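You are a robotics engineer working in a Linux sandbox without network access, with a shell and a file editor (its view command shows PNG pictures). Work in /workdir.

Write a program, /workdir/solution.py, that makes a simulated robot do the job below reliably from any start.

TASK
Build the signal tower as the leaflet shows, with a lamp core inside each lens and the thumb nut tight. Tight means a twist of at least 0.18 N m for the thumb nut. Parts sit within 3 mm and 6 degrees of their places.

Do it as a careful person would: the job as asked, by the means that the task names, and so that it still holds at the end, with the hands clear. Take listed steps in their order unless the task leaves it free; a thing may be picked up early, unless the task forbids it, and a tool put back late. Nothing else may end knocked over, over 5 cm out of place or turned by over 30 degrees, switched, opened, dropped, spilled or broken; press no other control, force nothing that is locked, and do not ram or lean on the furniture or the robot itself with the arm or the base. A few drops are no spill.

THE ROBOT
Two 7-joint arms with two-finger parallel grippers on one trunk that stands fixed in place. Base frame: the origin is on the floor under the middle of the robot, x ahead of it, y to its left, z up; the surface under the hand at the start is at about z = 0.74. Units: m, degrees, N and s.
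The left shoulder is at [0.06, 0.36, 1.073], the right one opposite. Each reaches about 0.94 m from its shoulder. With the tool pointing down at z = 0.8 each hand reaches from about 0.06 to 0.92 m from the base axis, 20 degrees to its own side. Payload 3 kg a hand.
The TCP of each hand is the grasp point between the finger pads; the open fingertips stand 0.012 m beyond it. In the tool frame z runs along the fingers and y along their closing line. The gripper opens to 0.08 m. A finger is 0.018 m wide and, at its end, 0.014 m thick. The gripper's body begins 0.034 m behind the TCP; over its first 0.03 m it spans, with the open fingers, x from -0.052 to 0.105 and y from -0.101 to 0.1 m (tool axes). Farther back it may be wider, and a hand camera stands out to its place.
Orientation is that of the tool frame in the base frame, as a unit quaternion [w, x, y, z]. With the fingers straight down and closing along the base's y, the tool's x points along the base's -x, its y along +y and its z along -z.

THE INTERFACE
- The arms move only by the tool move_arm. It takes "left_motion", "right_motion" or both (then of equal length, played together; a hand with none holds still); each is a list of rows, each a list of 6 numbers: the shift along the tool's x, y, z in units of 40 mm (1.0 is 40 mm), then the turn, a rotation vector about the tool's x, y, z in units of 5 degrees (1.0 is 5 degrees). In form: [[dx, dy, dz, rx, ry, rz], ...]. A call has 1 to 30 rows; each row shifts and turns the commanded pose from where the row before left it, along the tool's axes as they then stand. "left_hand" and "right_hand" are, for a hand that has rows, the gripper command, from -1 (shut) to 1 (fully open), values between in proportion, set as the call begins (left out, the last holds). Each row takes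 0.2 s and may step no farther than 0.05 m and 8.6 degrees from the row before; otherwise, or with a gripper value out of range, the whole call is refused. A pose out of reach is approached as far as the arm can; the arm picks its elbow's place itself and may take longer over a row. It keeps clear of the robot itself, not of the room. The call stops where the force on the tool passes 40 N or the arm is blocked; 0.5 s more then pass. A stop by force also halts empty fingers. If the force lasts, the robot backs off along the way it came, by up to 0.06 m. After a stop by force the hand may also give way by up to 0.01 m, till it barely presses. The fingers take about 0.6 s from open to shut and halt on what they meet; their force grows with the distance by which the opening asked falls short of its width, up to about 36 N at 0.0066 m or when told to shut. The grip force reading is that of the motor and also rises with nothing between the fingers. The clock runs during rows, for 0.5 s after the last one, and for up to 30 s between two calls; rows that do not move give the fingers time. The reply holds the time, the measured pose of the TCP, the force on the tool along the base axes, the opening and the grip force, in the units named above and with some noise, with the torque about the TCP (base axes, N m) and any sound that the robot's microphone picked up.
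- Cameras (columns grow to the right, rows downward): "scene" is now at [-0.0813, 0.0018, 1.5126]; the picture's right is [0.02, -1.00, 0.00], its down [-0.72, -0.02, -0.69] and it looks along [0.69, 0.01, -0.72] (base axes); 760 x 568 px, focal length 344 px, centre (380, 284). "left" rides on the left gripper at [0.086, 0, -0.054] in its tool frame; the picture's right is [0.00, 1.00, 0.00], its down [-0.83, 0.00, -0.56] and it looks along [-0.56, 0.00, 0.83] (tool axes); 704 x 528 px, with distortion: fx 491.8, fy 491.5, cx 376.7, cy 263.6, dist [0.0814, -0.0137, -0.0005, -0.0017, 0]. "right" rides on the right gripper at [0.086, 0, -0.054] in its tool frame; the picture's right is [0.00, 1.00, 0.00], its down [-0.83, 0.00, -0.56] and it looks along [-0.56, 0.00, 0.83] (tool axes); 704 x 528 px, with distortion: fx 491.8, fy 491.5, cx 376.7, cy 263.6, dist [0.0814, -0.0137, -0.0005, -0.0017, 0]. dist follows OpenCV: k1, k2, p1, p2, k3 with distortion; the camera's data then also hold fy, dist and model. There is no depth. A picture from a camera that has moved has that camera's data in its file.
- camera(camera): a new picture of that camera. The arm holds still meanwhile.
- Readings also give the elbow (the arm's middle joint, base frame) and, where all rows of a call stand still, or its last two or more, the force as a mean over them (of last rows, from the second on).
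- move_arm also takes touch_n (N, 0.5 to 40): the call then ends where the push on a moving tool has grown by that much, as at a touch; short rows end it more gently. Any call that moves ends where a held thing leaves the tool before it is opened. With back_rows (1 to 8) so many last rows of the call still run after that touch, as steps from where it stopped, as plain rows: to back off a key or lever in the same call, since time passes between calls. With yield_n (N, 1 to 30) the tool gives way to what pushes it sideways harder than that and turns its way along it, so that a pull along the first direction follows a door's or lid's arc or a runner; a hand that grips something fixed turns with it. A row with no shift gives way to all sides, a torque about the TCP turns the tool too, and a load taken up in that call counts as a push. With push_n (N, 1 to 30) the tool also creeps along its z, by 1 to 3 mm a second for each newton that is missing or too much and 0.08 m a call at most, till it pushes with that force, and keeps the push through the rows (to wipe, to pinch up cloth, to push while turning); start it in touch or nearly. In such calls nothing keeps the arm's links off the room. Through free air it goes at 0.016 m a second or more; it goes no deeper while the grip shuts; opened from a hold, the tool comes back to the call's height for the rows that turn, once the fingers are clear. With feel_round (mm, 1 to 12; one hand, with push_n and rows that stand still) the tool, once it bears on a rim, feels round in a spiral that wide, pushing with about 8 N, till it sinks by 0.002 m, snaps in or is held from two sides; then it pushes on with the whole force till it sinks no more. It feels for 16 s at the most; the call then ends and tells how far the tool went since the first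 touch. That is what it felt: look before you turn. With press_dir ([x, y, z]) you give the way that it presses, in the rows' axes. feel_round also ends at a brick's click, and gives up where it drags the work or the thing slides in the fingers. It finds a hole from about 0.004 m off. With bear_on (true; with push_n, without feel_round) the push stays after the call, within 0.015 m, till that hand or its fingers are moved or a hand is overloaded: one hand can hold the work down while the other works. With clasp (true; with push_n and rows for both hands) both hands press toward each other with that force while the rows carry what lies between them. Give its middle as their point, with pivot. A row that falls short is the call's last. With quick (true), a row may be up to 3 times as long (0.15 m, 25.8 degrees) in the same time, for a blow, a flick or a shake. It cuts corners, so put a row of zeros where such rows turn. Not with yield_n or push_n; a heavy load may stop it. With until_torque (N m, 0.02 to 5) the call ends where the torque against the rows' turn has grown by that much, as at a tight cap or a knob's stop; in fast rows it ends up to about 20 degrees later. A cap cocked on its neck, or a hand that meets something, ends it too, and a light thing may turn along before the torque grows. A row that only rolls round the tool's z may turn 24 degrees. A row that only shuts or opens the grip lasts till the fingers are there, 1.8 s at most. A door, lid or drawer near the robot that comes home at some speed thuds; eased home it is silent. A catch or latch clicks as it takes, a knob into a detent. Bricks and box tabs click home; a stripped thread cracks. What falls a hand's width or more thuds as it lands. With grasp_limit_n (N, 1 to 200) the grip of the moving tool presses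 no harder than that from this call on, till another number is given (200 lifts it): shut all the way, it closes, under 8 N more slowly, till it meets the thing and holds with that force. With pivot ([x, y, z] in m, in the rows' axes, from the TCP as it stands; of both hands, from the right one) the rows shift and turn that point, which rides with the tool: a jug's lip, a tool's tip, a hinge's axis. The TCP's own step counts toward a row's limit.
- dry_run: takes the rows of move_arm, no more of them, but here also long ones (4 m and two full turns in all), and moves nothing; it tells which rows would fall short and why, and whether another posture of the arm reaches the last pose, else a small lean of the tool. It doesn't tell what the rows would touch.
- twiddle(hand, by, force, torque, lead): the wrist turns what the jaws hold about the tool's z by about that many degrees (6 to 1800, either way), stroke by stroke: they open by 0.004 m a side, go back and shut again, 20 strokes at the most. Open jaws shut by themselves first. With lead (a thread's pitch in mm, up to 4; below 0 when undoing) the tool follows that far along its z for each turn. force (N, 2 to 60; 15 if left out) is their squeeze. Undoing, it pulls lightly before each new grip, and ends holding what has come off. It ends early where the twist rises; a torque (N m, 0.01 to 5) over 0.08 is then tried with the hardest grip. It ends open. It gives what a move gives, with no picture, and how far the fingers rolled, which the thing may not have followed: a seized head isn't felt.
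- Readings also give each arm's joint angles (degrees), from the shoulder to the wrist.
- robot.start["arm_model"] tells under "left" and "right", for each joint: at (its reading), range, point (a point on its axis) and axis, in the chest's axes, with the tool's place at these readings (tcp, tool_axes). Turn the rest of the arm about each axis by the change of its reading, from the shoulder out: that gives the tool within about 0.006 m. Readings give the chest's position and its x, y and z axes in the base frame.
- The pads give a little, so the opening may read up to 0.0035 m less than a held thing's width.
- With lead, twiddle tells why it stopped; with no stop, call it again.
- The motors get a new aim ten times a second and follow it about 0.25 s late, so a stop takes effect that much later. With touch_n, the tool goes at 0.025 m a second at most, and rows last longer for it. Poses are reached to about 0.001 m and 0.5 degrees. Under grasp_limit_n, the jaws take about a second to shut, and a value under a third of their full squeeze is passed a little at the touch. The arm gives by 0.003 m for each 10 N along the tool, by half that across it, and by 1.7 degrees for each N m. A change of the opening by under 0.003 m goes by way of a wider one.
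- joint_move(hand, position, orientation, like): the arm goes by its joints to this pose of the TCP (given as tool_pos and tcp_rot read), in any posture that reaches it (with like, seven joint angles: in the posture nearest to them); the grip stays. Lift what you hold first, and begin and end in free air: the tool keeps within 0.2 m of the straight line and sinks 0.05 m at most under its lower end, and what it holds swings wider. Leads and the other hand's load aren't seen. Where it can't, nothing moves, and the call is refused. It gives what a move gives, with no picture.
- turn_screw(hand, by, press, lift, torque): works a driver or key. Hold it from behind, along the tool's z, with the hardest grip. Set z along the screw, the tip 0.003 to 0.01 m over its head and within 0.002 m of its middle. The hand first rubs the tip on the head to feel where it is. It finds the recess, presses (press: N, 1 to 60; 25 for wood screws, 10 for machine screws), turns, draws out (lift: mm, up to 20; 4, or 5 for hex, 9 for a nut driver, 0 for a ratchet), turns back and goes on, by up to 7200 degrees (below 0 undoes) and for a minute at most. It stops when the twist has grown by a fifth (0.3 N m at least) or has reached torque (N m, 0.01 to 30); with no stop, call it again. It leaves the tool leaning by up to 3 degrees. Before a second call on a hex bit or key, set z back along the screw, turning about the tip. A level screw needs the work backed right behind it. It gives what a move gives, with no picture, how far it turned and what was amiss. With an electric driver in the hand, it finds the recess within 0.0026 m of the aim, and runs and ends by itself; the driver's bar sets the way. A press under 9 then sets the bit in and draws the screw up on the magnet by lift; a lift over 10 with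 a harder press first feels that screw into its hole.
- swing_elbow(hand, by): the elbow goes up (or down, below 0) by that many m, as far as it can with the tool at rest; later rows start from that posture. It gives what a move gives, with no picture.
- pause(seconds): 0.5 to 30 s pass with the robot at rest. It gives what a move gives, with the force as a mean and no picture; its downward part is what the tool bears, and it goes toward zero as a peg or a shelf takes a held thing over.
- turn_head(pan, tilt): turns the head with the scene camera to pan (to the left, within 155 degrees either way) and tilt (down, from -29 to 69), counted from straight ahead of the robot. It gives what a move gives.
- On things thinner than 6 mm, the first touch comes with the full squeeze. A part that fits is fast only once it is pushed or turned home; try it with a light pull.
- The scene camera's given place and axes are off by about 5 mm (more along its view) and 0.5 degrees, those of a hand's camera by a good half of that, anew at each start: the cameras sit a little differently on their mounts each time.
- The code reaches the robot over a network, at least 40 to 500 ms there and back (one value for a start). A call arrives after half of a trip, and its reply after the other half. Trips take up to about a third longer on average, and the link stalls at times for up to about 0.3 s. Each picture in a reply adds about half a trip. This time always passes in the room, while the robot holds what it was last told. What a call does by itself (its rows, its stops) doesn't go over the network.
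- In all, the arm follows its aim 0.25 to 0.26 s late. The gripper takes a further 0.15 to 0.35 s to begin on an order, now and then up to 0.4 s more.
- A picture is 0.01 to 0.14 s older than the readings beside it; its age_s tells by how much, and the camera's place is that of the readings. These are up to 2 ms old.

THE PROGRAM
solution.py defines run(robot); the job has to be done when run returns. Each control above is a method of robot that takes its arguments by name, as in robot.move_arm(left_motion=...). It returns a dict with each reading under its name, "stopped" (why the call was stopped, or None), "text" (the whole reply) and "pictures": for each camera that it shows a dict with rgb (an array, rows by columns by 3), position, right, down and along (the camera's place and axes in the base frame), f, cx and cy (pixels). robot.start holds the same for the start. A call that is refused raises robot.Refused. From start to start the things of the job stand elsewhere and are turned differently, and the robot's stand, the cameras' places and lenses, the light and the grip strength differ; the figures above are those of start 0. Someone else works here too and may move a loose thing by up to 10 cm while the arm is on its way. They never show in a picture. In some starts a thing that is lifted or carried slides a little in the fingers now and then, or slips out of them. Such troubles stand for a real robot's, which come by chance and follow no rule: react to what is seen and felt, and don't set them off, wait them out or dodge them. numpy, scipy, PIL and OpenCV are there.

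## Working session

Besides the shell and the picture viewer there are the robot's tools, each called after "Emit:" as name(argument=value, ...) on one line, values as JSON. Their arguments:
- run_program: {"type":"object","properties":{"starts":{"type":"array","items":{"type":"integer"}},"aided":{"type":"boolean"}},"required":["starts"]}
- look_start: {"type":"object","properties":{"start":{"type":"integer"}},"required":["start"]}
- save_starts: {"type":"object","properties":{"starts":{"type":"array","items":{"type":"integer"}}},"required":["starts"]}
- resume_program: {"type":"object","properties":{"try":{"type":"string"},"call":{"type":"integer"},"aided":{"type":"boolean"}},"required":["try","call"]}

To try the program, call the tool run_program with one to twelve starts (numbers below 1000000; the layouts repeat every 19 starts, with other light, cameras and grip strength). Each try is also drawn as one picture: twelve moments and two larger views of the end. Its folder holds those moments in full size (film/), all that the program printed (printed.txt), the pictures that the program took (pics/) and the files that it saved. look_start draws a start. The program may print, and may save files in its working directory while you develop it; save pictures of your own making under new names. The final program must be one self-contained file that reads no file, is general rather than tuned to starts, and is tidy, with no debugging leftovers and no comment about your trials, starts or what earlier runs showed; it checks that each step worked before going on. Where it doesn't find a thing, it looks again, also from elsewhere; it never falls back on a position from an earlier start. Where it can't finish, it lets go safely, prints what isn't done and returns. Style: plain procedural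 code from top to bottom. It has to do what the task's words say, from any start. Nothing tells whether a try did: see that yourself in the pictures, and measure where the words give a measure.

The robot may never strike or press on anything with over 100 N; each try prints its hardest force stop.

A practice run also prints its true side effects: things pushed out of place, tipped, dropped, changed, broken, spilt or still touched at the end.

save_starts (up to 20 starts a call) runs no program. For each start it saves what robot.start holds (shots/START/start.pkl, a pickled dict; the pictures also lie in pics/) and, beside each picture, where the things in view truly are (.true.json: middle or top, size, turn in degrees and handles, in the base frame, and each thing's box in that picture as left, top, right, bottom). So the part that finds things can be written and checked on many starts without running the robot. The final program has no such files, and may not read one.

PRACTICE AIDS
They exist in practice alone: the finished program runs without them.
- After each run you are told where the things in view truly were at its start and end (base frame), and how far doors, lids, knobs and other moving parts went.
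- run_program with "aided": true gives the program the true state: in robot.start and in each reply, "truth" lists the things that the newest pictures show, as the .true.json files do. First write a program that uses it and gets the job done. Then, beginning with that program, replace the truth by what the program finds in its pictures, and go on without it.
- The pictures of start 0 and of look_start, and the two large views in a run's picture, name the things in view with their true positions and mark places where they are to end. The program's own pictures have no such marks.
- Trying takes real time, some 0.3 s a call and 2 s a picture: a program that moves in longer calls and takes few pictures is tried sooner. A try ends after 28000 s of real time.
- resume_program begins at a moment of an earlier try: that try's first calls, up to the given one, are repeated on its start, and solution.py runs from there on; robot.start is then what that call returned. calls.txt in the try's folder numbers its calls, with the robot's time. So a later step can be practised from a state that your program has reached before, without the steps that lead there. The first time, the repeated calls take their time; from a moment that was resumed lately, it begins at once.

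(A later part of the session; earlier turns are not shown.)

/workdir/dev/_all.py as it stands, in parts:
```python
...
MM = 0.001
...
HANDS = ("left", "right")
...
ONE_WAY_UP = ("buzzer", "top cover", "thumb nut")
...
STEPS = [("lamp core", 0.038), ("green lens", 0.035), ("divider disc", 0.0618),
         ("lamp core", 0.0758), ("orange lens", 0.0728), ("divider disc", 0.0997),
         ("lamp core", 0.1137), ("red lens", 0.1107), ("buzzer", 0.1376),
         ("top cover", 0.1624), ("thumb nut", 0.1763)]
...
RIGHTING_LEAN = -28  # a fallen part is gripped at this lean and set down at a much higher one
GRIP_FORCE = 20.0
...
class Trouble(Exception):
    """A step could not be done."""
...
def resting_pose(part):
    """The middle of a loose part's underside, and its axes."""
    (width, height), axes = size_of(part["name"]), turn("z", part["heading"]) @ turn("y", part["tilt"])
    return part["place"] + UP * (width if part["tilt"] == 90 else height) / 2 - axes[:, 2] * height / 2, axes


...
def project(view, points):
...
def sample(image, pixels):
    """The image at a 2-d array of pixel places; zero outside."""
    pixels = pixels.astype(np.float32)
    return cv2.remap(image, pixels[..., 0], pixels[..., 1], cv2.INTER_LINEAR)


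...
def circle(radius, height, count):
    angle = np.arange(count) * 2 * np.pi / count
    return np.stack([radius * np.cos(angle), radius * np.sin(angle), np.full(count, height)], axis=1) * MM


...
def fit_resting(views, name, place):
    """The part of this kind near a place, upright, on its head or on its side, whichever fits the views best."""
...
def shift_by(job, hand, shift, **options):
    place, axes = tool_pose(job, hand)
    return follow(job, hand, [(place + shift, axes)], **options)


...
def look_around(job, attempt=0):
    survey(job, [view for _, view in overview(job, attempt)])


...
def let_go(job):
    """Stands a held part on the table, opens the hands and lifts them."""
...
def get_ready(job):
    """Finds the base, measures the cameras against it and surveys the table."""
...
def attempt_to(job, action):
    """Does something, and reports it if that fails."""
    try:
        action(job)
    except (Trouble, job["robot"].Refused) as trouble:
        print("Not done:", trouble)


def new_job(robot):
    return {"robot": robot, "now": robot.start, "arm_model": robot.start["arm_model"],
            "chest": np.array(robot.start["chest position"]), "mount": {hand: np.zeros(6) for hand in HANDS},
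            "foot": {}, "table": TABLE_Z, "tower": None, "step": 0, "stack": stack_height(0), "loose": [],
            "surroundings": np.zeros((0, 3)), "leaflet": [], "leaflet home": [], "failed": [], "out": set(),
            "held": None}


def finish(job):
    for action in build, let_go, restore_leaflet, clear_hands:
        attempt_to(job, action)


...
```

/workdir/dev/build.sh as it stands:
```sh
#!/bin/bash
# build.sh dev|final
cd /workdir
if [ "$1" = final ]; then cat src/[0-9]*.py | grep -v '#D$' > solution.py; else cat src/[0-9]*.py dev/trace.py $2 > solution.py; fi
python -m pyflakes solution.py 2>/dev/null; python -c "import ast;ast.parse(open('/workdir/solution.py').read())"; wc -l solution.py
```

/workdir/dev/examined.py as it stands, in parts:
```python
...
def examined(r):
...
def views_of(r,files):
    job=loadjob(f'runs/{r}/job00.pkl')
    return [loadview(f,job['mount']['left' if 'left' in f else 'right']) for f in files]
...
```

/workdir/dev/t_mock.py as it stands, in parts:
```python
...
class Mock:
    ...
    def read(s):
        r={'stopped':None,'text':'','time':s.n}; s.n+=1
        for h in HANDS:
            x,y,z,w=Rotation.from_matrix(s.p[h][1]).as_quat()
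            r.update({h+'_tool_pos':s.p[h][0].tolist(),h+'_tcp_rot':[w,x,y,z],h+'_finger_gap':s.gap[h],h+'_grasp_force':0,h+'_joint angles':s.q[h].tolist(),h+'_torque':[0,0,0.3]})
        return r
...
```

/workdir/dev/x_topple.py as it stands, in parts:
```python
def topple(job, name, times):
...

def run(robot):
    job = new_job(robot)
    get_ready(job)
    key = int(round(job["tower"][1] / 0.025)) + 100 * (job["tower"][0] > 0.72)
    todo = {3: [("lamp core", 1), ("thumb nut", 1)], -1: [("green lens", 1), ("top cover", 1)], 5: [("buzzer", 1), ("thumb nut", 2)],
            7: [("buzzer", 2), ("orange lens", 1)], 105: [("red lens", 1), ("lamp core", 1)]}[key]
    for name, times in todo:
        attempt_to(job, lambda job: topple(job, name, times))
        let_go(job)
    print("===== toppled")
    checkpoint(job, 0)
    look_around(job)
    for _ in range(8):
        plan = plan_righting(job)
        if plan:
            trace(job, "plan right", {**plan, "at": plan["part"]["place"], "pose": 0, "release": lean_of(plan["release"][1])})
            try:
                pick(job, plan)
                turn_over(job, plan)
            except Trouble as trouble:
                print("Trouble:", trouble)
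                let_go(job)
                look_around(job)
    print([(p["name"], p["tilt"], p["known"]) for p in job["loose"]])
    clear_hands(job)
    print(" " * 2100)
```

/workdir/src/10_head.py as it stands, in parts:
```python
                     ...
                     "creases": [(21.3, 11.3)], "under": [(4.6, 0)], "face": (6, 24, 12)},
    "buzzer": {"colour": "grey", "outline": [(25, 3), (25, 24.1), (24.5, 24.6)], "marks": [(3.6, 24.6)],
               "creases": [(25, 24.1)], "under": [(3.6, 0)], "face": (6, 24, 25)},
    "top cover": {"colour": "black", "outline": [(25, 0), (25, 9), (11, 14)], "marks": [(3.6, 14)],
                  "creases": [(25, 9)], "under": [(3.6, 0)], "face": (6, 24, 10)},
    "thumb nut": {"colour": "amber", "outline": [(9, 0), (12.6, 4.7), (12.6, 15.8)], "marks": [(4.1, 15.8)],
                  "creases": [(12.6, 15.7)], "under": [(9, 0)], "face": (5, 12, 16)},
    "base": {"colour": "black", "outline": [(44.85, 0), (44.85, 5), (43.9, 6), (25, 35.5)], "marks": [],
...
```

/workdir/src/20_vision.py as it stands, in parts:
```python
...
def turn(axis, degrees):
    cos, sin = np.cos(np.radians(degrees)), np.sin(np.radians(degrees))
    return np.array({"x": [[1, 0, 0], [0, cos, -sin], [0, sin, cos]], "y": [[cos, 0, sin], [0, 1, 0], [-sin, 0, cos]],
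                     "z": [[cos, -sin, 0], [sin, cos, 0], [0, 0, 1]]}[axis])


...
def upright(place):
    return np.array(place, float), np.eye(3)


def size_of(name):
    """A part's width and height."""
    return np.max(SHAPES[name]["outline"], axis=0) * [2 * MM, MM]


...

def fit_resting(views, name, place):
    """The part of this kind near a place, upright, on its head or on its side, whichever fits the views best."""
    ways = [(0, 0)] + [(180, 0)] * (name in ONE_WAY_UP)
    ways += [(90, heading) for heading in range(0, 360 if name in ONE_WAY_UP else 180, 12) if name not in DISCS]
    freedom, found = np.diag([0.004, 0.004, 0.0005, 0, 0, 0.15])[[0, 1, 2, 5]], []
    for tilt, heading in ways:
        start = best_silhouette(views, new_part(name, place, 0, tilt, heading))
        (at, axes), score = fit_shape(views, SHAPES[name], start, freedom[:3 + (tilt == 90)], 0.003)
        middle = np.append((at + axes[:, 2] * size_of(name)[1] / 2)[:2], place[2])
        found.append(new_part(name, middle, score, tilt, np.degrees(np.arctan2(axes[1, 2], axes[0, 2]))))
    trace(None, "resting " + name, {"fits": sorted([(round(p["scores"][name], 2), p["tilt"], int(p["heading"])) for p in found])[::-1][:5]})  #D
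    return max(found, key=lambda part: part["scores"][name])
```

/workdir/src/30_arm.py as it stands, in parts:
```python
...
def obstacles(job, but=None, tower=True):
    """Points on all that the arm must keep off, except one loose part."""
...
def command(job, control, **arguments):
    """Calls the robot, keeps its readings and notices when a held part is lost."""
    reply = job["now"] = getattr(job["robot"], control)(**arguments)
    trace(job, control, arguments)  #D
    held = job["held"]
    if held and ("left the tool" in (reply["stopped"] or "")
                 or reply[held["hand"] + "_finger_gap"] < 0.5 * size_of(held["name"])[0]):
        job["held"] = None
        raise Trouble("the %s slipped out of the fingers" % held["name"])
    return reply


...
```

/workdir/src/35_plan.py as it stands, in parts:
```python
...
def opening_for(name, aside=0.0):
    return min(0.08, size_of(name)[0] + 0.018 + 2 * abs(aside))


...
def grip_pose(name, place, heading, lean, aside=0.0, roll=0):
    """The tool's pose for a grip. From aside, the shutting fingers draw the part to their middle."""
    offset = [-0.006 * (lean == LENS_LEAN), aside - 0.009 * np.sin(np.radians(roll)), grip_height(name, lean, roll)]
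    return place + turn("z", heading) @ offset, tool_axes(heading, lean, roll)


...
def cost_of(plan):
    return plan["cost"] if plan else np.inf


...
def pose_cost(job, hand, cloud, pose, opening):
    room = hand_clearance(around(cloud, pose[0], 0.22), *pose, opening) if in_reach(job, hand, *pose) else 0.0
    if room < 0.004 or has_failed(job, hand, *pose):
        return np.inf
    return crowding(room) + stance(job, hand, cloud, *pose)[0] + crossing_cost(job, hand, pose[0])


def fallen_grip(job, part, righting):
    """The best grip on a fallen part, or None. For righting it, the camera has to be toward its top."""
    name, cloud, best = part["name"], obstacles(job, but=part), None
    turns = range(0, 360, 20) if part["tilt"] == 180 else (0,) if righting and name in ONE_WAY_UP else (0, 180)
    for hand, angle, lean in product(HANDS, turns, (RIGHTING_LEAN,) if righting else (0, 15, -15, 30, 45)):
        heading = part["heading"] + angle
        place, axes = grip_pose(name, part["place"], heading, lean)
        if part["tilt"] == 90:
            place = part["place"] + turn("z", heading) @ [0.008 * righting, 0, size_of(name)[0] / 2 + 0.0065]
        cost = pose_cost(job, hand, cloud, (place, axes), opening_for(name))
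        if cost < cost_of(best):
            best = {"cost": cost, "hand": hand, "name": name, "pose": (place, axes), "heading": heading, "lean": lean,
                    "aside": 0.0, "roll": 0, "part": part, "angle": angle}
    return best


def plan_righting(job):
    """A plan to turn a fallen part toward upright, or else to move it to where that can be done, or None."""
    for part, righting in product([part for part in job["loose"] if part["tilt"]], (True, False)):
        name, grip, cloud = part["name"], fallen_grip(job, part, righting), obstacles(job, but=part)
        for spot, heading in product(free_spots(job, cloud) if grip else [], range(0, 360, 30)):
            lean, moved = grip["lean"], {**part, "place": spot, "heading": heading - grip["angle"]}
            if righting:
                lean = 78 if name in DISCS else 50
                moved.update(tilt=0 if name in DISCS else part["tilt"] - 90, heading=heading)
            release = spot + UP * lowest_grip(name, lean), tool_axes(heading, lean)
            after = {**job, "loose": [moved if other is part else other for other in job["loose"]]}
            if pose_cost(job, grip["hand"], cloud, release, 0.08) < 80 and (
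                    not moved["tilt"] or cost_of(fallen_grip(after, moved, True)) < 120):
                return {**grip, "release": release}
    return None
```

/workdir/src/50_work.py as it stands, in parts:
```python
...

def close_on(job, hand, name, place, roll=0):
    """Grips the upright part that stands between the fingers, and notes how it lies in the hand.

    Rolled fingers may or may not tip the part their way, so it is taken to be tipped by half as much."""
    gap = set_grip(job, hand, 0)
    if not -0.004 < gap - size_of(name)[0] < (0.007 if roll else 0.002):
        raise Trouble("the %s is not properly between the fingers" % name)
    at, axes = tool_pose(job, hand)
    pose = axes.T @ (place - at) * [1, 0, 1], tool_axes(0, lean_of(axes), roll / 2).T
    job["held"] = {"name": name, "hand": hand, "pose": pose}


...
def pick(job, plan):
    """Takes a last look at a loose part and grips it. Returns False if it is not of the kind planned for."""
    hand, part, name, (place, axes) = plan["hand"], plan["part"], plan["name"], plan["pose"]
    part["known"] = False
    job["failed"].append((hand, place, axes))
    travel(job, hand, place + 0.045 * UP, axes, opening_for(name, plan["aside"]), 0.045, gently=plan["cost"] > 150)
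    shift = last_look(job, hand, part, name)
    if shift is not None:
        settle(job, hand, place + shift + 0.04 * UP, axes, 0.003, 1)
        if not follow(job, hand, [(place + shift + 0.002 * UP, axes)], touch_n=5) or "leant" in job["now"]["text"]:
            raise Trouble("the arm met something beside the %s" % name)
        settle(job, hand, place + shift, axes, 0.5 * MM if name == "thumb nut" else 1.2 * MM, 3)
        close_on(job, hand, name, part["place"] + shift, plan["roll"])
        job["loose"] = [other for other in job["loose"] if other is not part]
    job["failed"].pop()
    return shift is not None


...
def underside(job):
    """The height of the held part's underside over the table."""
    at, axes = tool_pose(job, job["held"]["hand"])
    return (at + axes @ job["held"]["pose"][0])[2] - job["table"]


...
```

View /tmp/a.png

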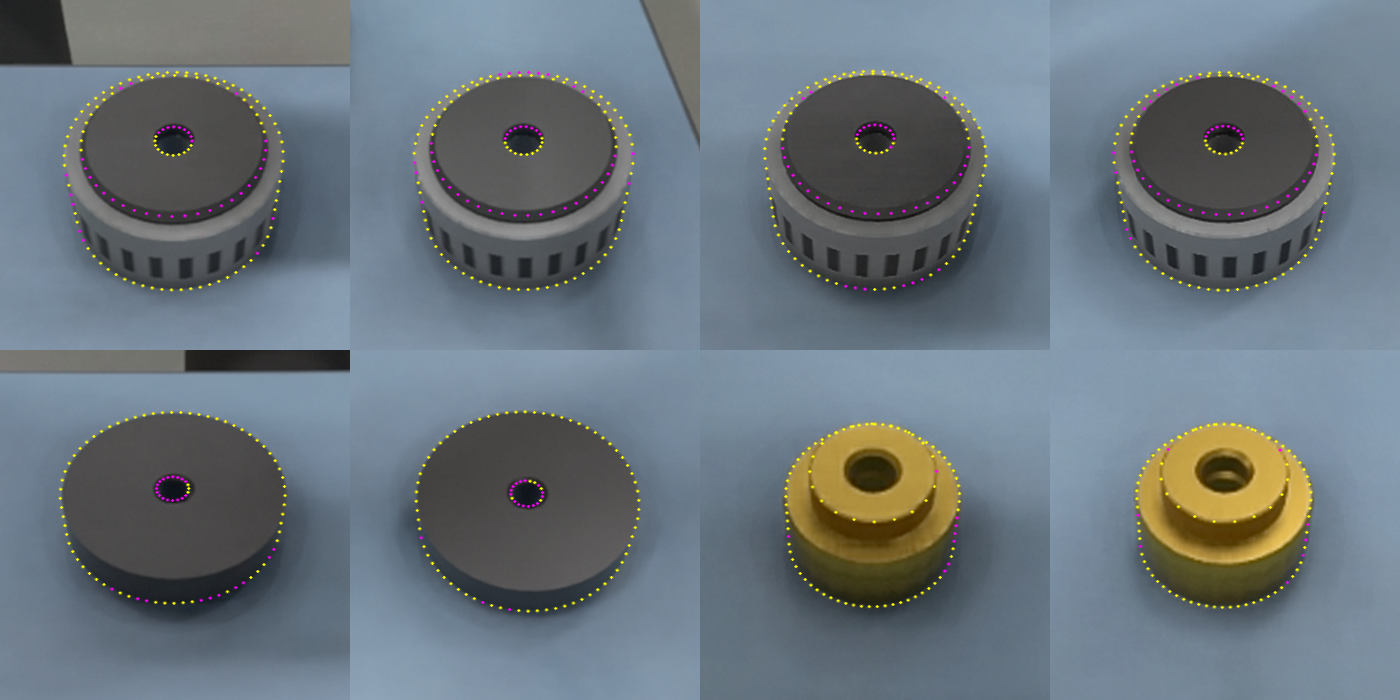

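```bash
cd /workdir && grep -c "left the tool" runs/011_start*/printed.txt runs/009*/printed.txt | tr '\n' ' '; echo; grep -h "=====\|Not done" runs/011_start13/printed.txt | tail -3; python3 - <<'EOF'
s=open('src/10_head.py').read()
s=s.replace('''    "buzzer": {"colour": "grey", "outline": [(25, 3), (25, 24.1), (24.5, 24.6)], "marks": [(3.6, 24.6)],
               "creases": [(25, 24.1)], "under": [(3.6, 0)], "face": (6, 24, 25)},''','''    "buzzer": {"colour": "grey", "outline": [(19.8, 0), (25, 3), (25, 24.1), (24.5, 24.6)], "marks": [(3.6, 24.6)],
               "creases": [(25, 24.1)], "under": [(4.6, 0)], "face": (6, 24, 25)},''')
s=s.replace('''"creases": [(25, 9)], "under": [(3.6, 0)]''','''"creases": [(25, 9)], "under": [(4.6, 0)]''')
s=s.replace('''"under": [(9, 0)]''','''"under": [(8.9, 0), (4.1, 0)]''')
open('src/10_head.py','w').write(s)
EOF
cat > /tmp/v3.py <<'EOF'
__name__='x'
exec(open('/workdir/dev/examined.py').read())
def trace(j,w,d): print('   ',w,[(float(a),b,c) for a,b,c in d['fits']])
for r in ('017_start8','017_start13','017_start2'):
    for t,p,files in examined(r):
        if p['name'] in ('buzzer','top cover'):
            vs=views_of(r,files); print(r,t); q=fit_resting(vs,p['name'],p['place'])
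            if p['name']=='buzzer':
                pose=resting_pose(q)
                for v in vs:
                    under=(v['at']-pose[0])@pose[1][:,2]
                    pts=np.concatenate([circle(rad,0 if under<0 else 24.6,24) for rad in (9,15)]); px=project(v,pose[0]+pts@pose[1].T)[None]
                    print('      under %.3f grey %.2f black %.2f val %.0f'%(under,sample(v['masks']['grey'],px).mean(),sample(v['masks']['black'],px).mean(),np.median(sample(v['rgb'],px).max(axis=2))))
EOF
python3 /tmp/v3.py
```

```text
runs/011_start10/printed.txt:0 runs/011_start11/printed.txt:0 runs/011_start12/printed.txt:0 runs/011_start13/printed.txt:0 runs/011_start14/printed.txt:0 runs/011_start15/printed.txt:0 runs/011_start18/printed.txt:0 runs/011_start4/printed.txt:0 runs/011_start6/printed.txt:0 runs/011_start7/printed.txt:0 runs/011_start8/printed.txt:0 runs/011_start9/printed.txt:0 runs/009_start1/printed.txt:0 runs/009_start2/printed.txt:0 runs/009_start3/printed.txt:0 runs/009_start5/printed.txt:0 
===== step 8 buzzer
===== step 9 top cover
===== step 10 thumb nut
017_start8 122.6
    resting buzzer [(0.78, 90, -150), (0.78, 90, -150), (0.62, 90, 30), (0.62, 90, 30), (0.46, 90, -155)]
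      under -0.080 grey 0.00 black 1.00 val 31
      under 0.109 grey 0.00 black 1.00 val 69
017_start8 179.8
    resting buzzer [(0.89, 180, 0), (0.76, 0, 0), (0.39, 90, 79), (0.37, 90, -174), (0.36, 90, -169)]
      under -0.122 grey 0.00 black 1.00 val 57
      under -0.123 grey 0.00 black 1.00 val 64
017_start8 307.0
    resting buzzer [(0.92, 180, 0), (0.83, 0, 0), (0.47, 90, 81), (0.46, 90, -105), (0.4, 90, 178)]
      under -0.191 grey 0.00 black 1.00 val 61
      under -0.191 grey 0.00 black 1.00 val 65
017_start13 102.1
    resting buzzer [(0.65, 90, 0), (0.65, 90, -179), (0.59, 90, -179), (0.56, 90, 3), (0.55, 90, 179)]
      under 0.115 grey 0.00 black 1.00 val 31
      under 0.024 grey 0.52 black 0.95 val 88
017_start13 258.3
    resting buzzer [(0.85, 90, 179), (0.68, 90, -178), (0.68, 90, -178), (0.56, 90, 0), (0.55, 90, -1)]
      under -0.097 grey 0.00 black 1.00 val 28
      under -0.009 grey 0.00 black 0.02 val 93
017_start13 337.6
    resting buzzer [(0.77, 90, -178), (0.76, 90, -179), (0.76, 90, -179), (0.47, 90, 0), (0.42, 90, -7)]
      under -0.097 grey 0.00 black 1.00 val 26
      under -0.004 grey 0.00 black 0.35 val 59
017_start13 425.9
    resting buzzer [(0.76, 90, -178), (0.76, 90, -178), (0.67, 90, -179), (0.43, 90, 0), (0.37, 90, 10)]
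      under -0.095 grey 0.00 black 1.00 val 28
      under -0.004 grey 0.00 black 0.28 val 64
017_start13 495.8
    resting buzzer [(0.64, 90, -175), (0.63, 90, 6), (0.63, 90, -175), (0.63, 90, -175), (0.45, 90, 12)]
      under -0.093 grey 0.00 black 1.00 val 27
      under 0.003 grey 1.00 black 0.52 val 105
017_start13 559.3
    resting buzzer [(0.9, 180, 0), (0.8, 0, 0), (0.32, 90, -22), (0.28, 90, 166), (0.28, 90, 148)]
      under -0.116 grey 0.00 black 1.00 val 45
      under -0.116 grey 0.00 black 1.00 val 46
017_start2 173.7
    resting top cover [(0.92, 180, 0), (0.31, 0, 0)]
017_start2 217.6
    resting top cover [(0.93, 180, 0), (0.36, 0, 0)]
017_start2 293.0
    resting top cover [(0.99, 0, 0), (0.27, 180, 0)]
```

```bash
cd /workdir && python3 - <<'EOF'
s=open('src/20_vision.py').read()
s=s.replace('''def fit_resting(views, name, place):''','''def spigot_agrees(views, pose):
    """Whether the buzzer's end that is best in view has the dark spigot just if the pose makes it the underside."""
    rise, view = max((((view["at"] - pose[0]) @ pose[1][:, 2], view) for view in views), key=lambda item: abs(item[0]))
    rings = circle(12, 0 if rise < 0 else 24.6, 24), circle(23.3, 3 if rise < 0 else 24.6, 24)
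    middle, rim = (np.median(sample(view["rgb"], project(view, pose[0] + ring @ pose[1].T)[None])) for ring in rings)
    return (middle < 0.75 * rim) == (rise < 0)


def fit_resting(views, name, place):''')
s=s.replace('''freedom[:3 + (tilt == 90)], 0.003)
''','''freedom[:3 + (tilt == 90)], 0.003)
        score -= 0.3 * (name == "buzzer" and not spigot_agrees(views, (at, axes)))
''')
open('src/20_vision.py','w').write(s)

s=open('src/35_plan.py').read()
old=s[s.index('def fallen_grip('):s.index('def plan_righting(')]
new='''def fallen_grip(job, part, righting):
    """The best grip on a fallen part, or None. For righting it, the camera has to be toward its top."""
    name, cloud, best = part["name"], obstacles(job, but=part), None
    stride = 20 if part["tilt"] == 180 else 90 if not righting else 360 if name in ONE_WAY_UP else 180
    leans = (RIGHTING_LEAN,) if righting else (0, 15, -15, 30, -30, 45)
    for hand, angle, lean in product(HANDS, range(0, 360, stride), leans):
        heading, by_ends = part["heading"] + angle, part["tilt"] == 90 and angle % 180 == 90
        place, axes = grip_pose(name, part["place"], heading, lean)
        if part["tilt"] == 90:
            place = part["place"] + turn("z", heading) @ [0.008 * righting, 0, size_of(name)[0] / 2 + 0.0065]
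        cost = pose_cost(job, hand, cloud, (place, axes), opening_for(name)) + 30 * by_ends
        if cost < cost_of(best):
            best = {"cost": cost, "hand": hand, "name": name, "pose": (place, axes), "heading": heading, "lean": lean,
                    "aside": 0.0, "roll": 0, "part": part, "angle": angle, "by ends": by_ends}
    return best


'''
s=s.replace(old,new)
open('src/35_plan.py','w').write(s)

s=open('src/50_work.py').read()
s=s.replace('''def close_on(job, hand, name, place, roll=0):
    """Grips the upright part that stands between the fingers, and notes how it lies in the hand.
''','''def close_on(job, hand, name, place, roll=0, by_ends=False):
    """Grips the part between the fingers, and notes how it lies in the hand if it stands upright.
''')
s=s.replace('gap - size_of(name)[0] < (0.007','gap - size_of(name)[int(by_ends)] < (0.007')
s=s.replace('job["held"] = {"name": name, "hand": hand, "pose": pose}','job["held"] = {"name": name, "hand": hand, "pose": pose, "gap": gap}')
s=s.replace('part["place"] + shift, plan["roll"])','part["place"] + shift, plan["roll"], plan.get("by ends", False))')
open('src/50_work.py','w').write(s)
s=open('src/30_arm.py').read()
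s=s.replace('''    if held and ("left the tool" in (reply["stopped"] or "")
                 or reply[held["hand"] + "_finger_gap"] < 0.5 * size_of(held["name"])[0]):''','''    if held and ("left the tool" in (reply["stopped"] or "") or reply[held["hand"] + "_finger_gap"] < held["gap"] / 2):''')
open('src/30_arm.py','w').write(s)
EOF
python3 /tmp/v3.py | grep -v "under"; (python3 dev/t_right.py 1 0 4 12 > /tmp/r1.txt &  python3 dev/t_right.py 2 1 8 11 > /tmp/r2.txt; wait); grep -h NONE /tmp/r1.txt /tmp/r2.txt
```

```text
017_start8 122.6
    resting buzzer [(0.78, 90, -150), (0.78, 90, -150), (0.46, 90, -155), (0.37, 90, -139), (0.35, 90, 131)]
017_start8 179.8
    resting buzzer [(0.89, 180, 0), (0.46, 0, 0), (0.39, 90, 79), (0.35, 90, 10), (0.34, 90, 1)]
017_start8 307.0
    resting buzzer [(0.92, 180, 0), (0.53, 0, 0), (0.47, 90, 81), (0.36, 90, 0), (0.34, 90, 91)]
017_start13 102.1
    resting buzzer [(0.65, 90, -179), (0.59, 90, -179), (0.55, 90, 179), (0.35, 90, 0), (0.27, 0, 0)]
017_start13 258.3
    resting buzzer [(0.85, 90, 179), (0.68, 90, -178), (0.68, 90, -178), (0.28, 180, 0), (0.27, 90, 86)]
017_start13 337.6
    resting buzzer [(0.77, 90, -178), (0.76, 90, -179), (0.76, 90, -179), (0.26, 90, -157), (0.25, 90, 150)]
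017_start13 425.9
    resting buzzer [(0.76, 90, -178), (0.76, 90, -178), (0.67, 90, -179), (0.27, 180, 0), (0.24, 90, 155)]
017_start13 495.8
    resting buzzer [(0.64, 90, -175), (0.63, 90, -175), (0.63, 90, -175), (0.33, 90, 6), (0.25, 0, 0)]
017_start13 559.3
    resting buzzer [(0.9, 180, 0), (0.5, 0, 0), (0.28, 90, 166), (0.28, 90, 148), (0.28, 90, 126)]
017_start2 173.7
    resting top cover [(0.92, 180, 0), (0.31, 0, 0)]
017_start2 217.6
    resting top cover [(0.93, 180, 0), (0.36, 0, 0)]
017_start2 293.0
    resting top cover [(0.99, 0, 0), (0.27, 180, 0)]
12 buzzer 180 [82. 20.] NONE 0.5s
8 lamp core 90 [82. -8.] NONE 0.1s
```

```bash
cd /workdir && python3 - <<'EOF'
s=open('dev/x_topple.py').read()
s=s[:s.index('def run(robot):')]
s+='''
DROP, OFF, BREAK = {}, {}, []
real_line_up, real_holding_pose, real_set_grip, real_wring = line_up, holding_pose, set_grip, wring_nut


def line_up(job, heading, clear, deeper=0.0):
    foot = real_line_up(job, heading, clear, deeper)
    if job["step"] in DROP:
        hand, name = job["held"]["hand"], job["held"]["name"]
        shift_by(job, hand, np.array(DROP.pop(job["step"])) * MM)
        real_set_grip(job, hand, opening_for(name))
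        raise Trouble("INJECTED drop")
    return foot


def holding_pose(job, heading, place):
    if job["step"] in OFF and place[2] < job["table"] + STEPS[job["step"]][1] + 0.007 and job["begun"]:
        place = place + np.array(OFF[job["step"]]) * MM
    return real_holding_pose(job, heading, place)


def set_grip(job, hand, opening, force=GRIP_FORCE):
    if opening and job.get("begun"):
        OFF.pop(job["step"], None)
    return real_set_grip(job, hand, opening, force)


def wring_nut(job, hand):
    if BREAK:
        BREAK.pop()
        raise Trouble("INJECTED break")
    return real_wring(job, hand)


def run(robot):
    job = new_job(robot)
    get_ready(job)
    key = int(round(job["tower"][1] / 0.025)) + 100 * (job["tower"][0] > 0.72)
    todo = {3: [("buzzer", 1), ("thumb nut", 2)], 7: [("buzzer", 2)]}.get(key, [])
    OFF.update({5: {1: (0, 5, 0), 4: (-8, 0, 0), 7: (2.5, -2.5, 0)}}.get(key, {}))
    DROP.update({-1: {1: (0, 0, 0), 2: (0, 0, 0), 4: (0, 8, 0), 9: (0, 0, 0), 10: (0, 0, 0)},
                 105: {0: (0, 5, 0), 3: (0, 0, 0), 5: (6, 0, 0), 7: (-12, 0, 0), 8: (0, 8, 0)}}.get(key, {}))
    BREAK.extend([1] * (key == 7))
    for name, times in todo:
        attempt_to(job, lambda job: topple(job, name, times))
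        let_go(job)
    if todo:
        look_around(job)
    finish(job)
    print("steps done", job["step"])
    print(" " * 2100)
'''
open('dev/x_faults.py','w').write(s)
EOF
dev/build.sh dev dev/x_faults.py
```

```text
1817 solution.py
```

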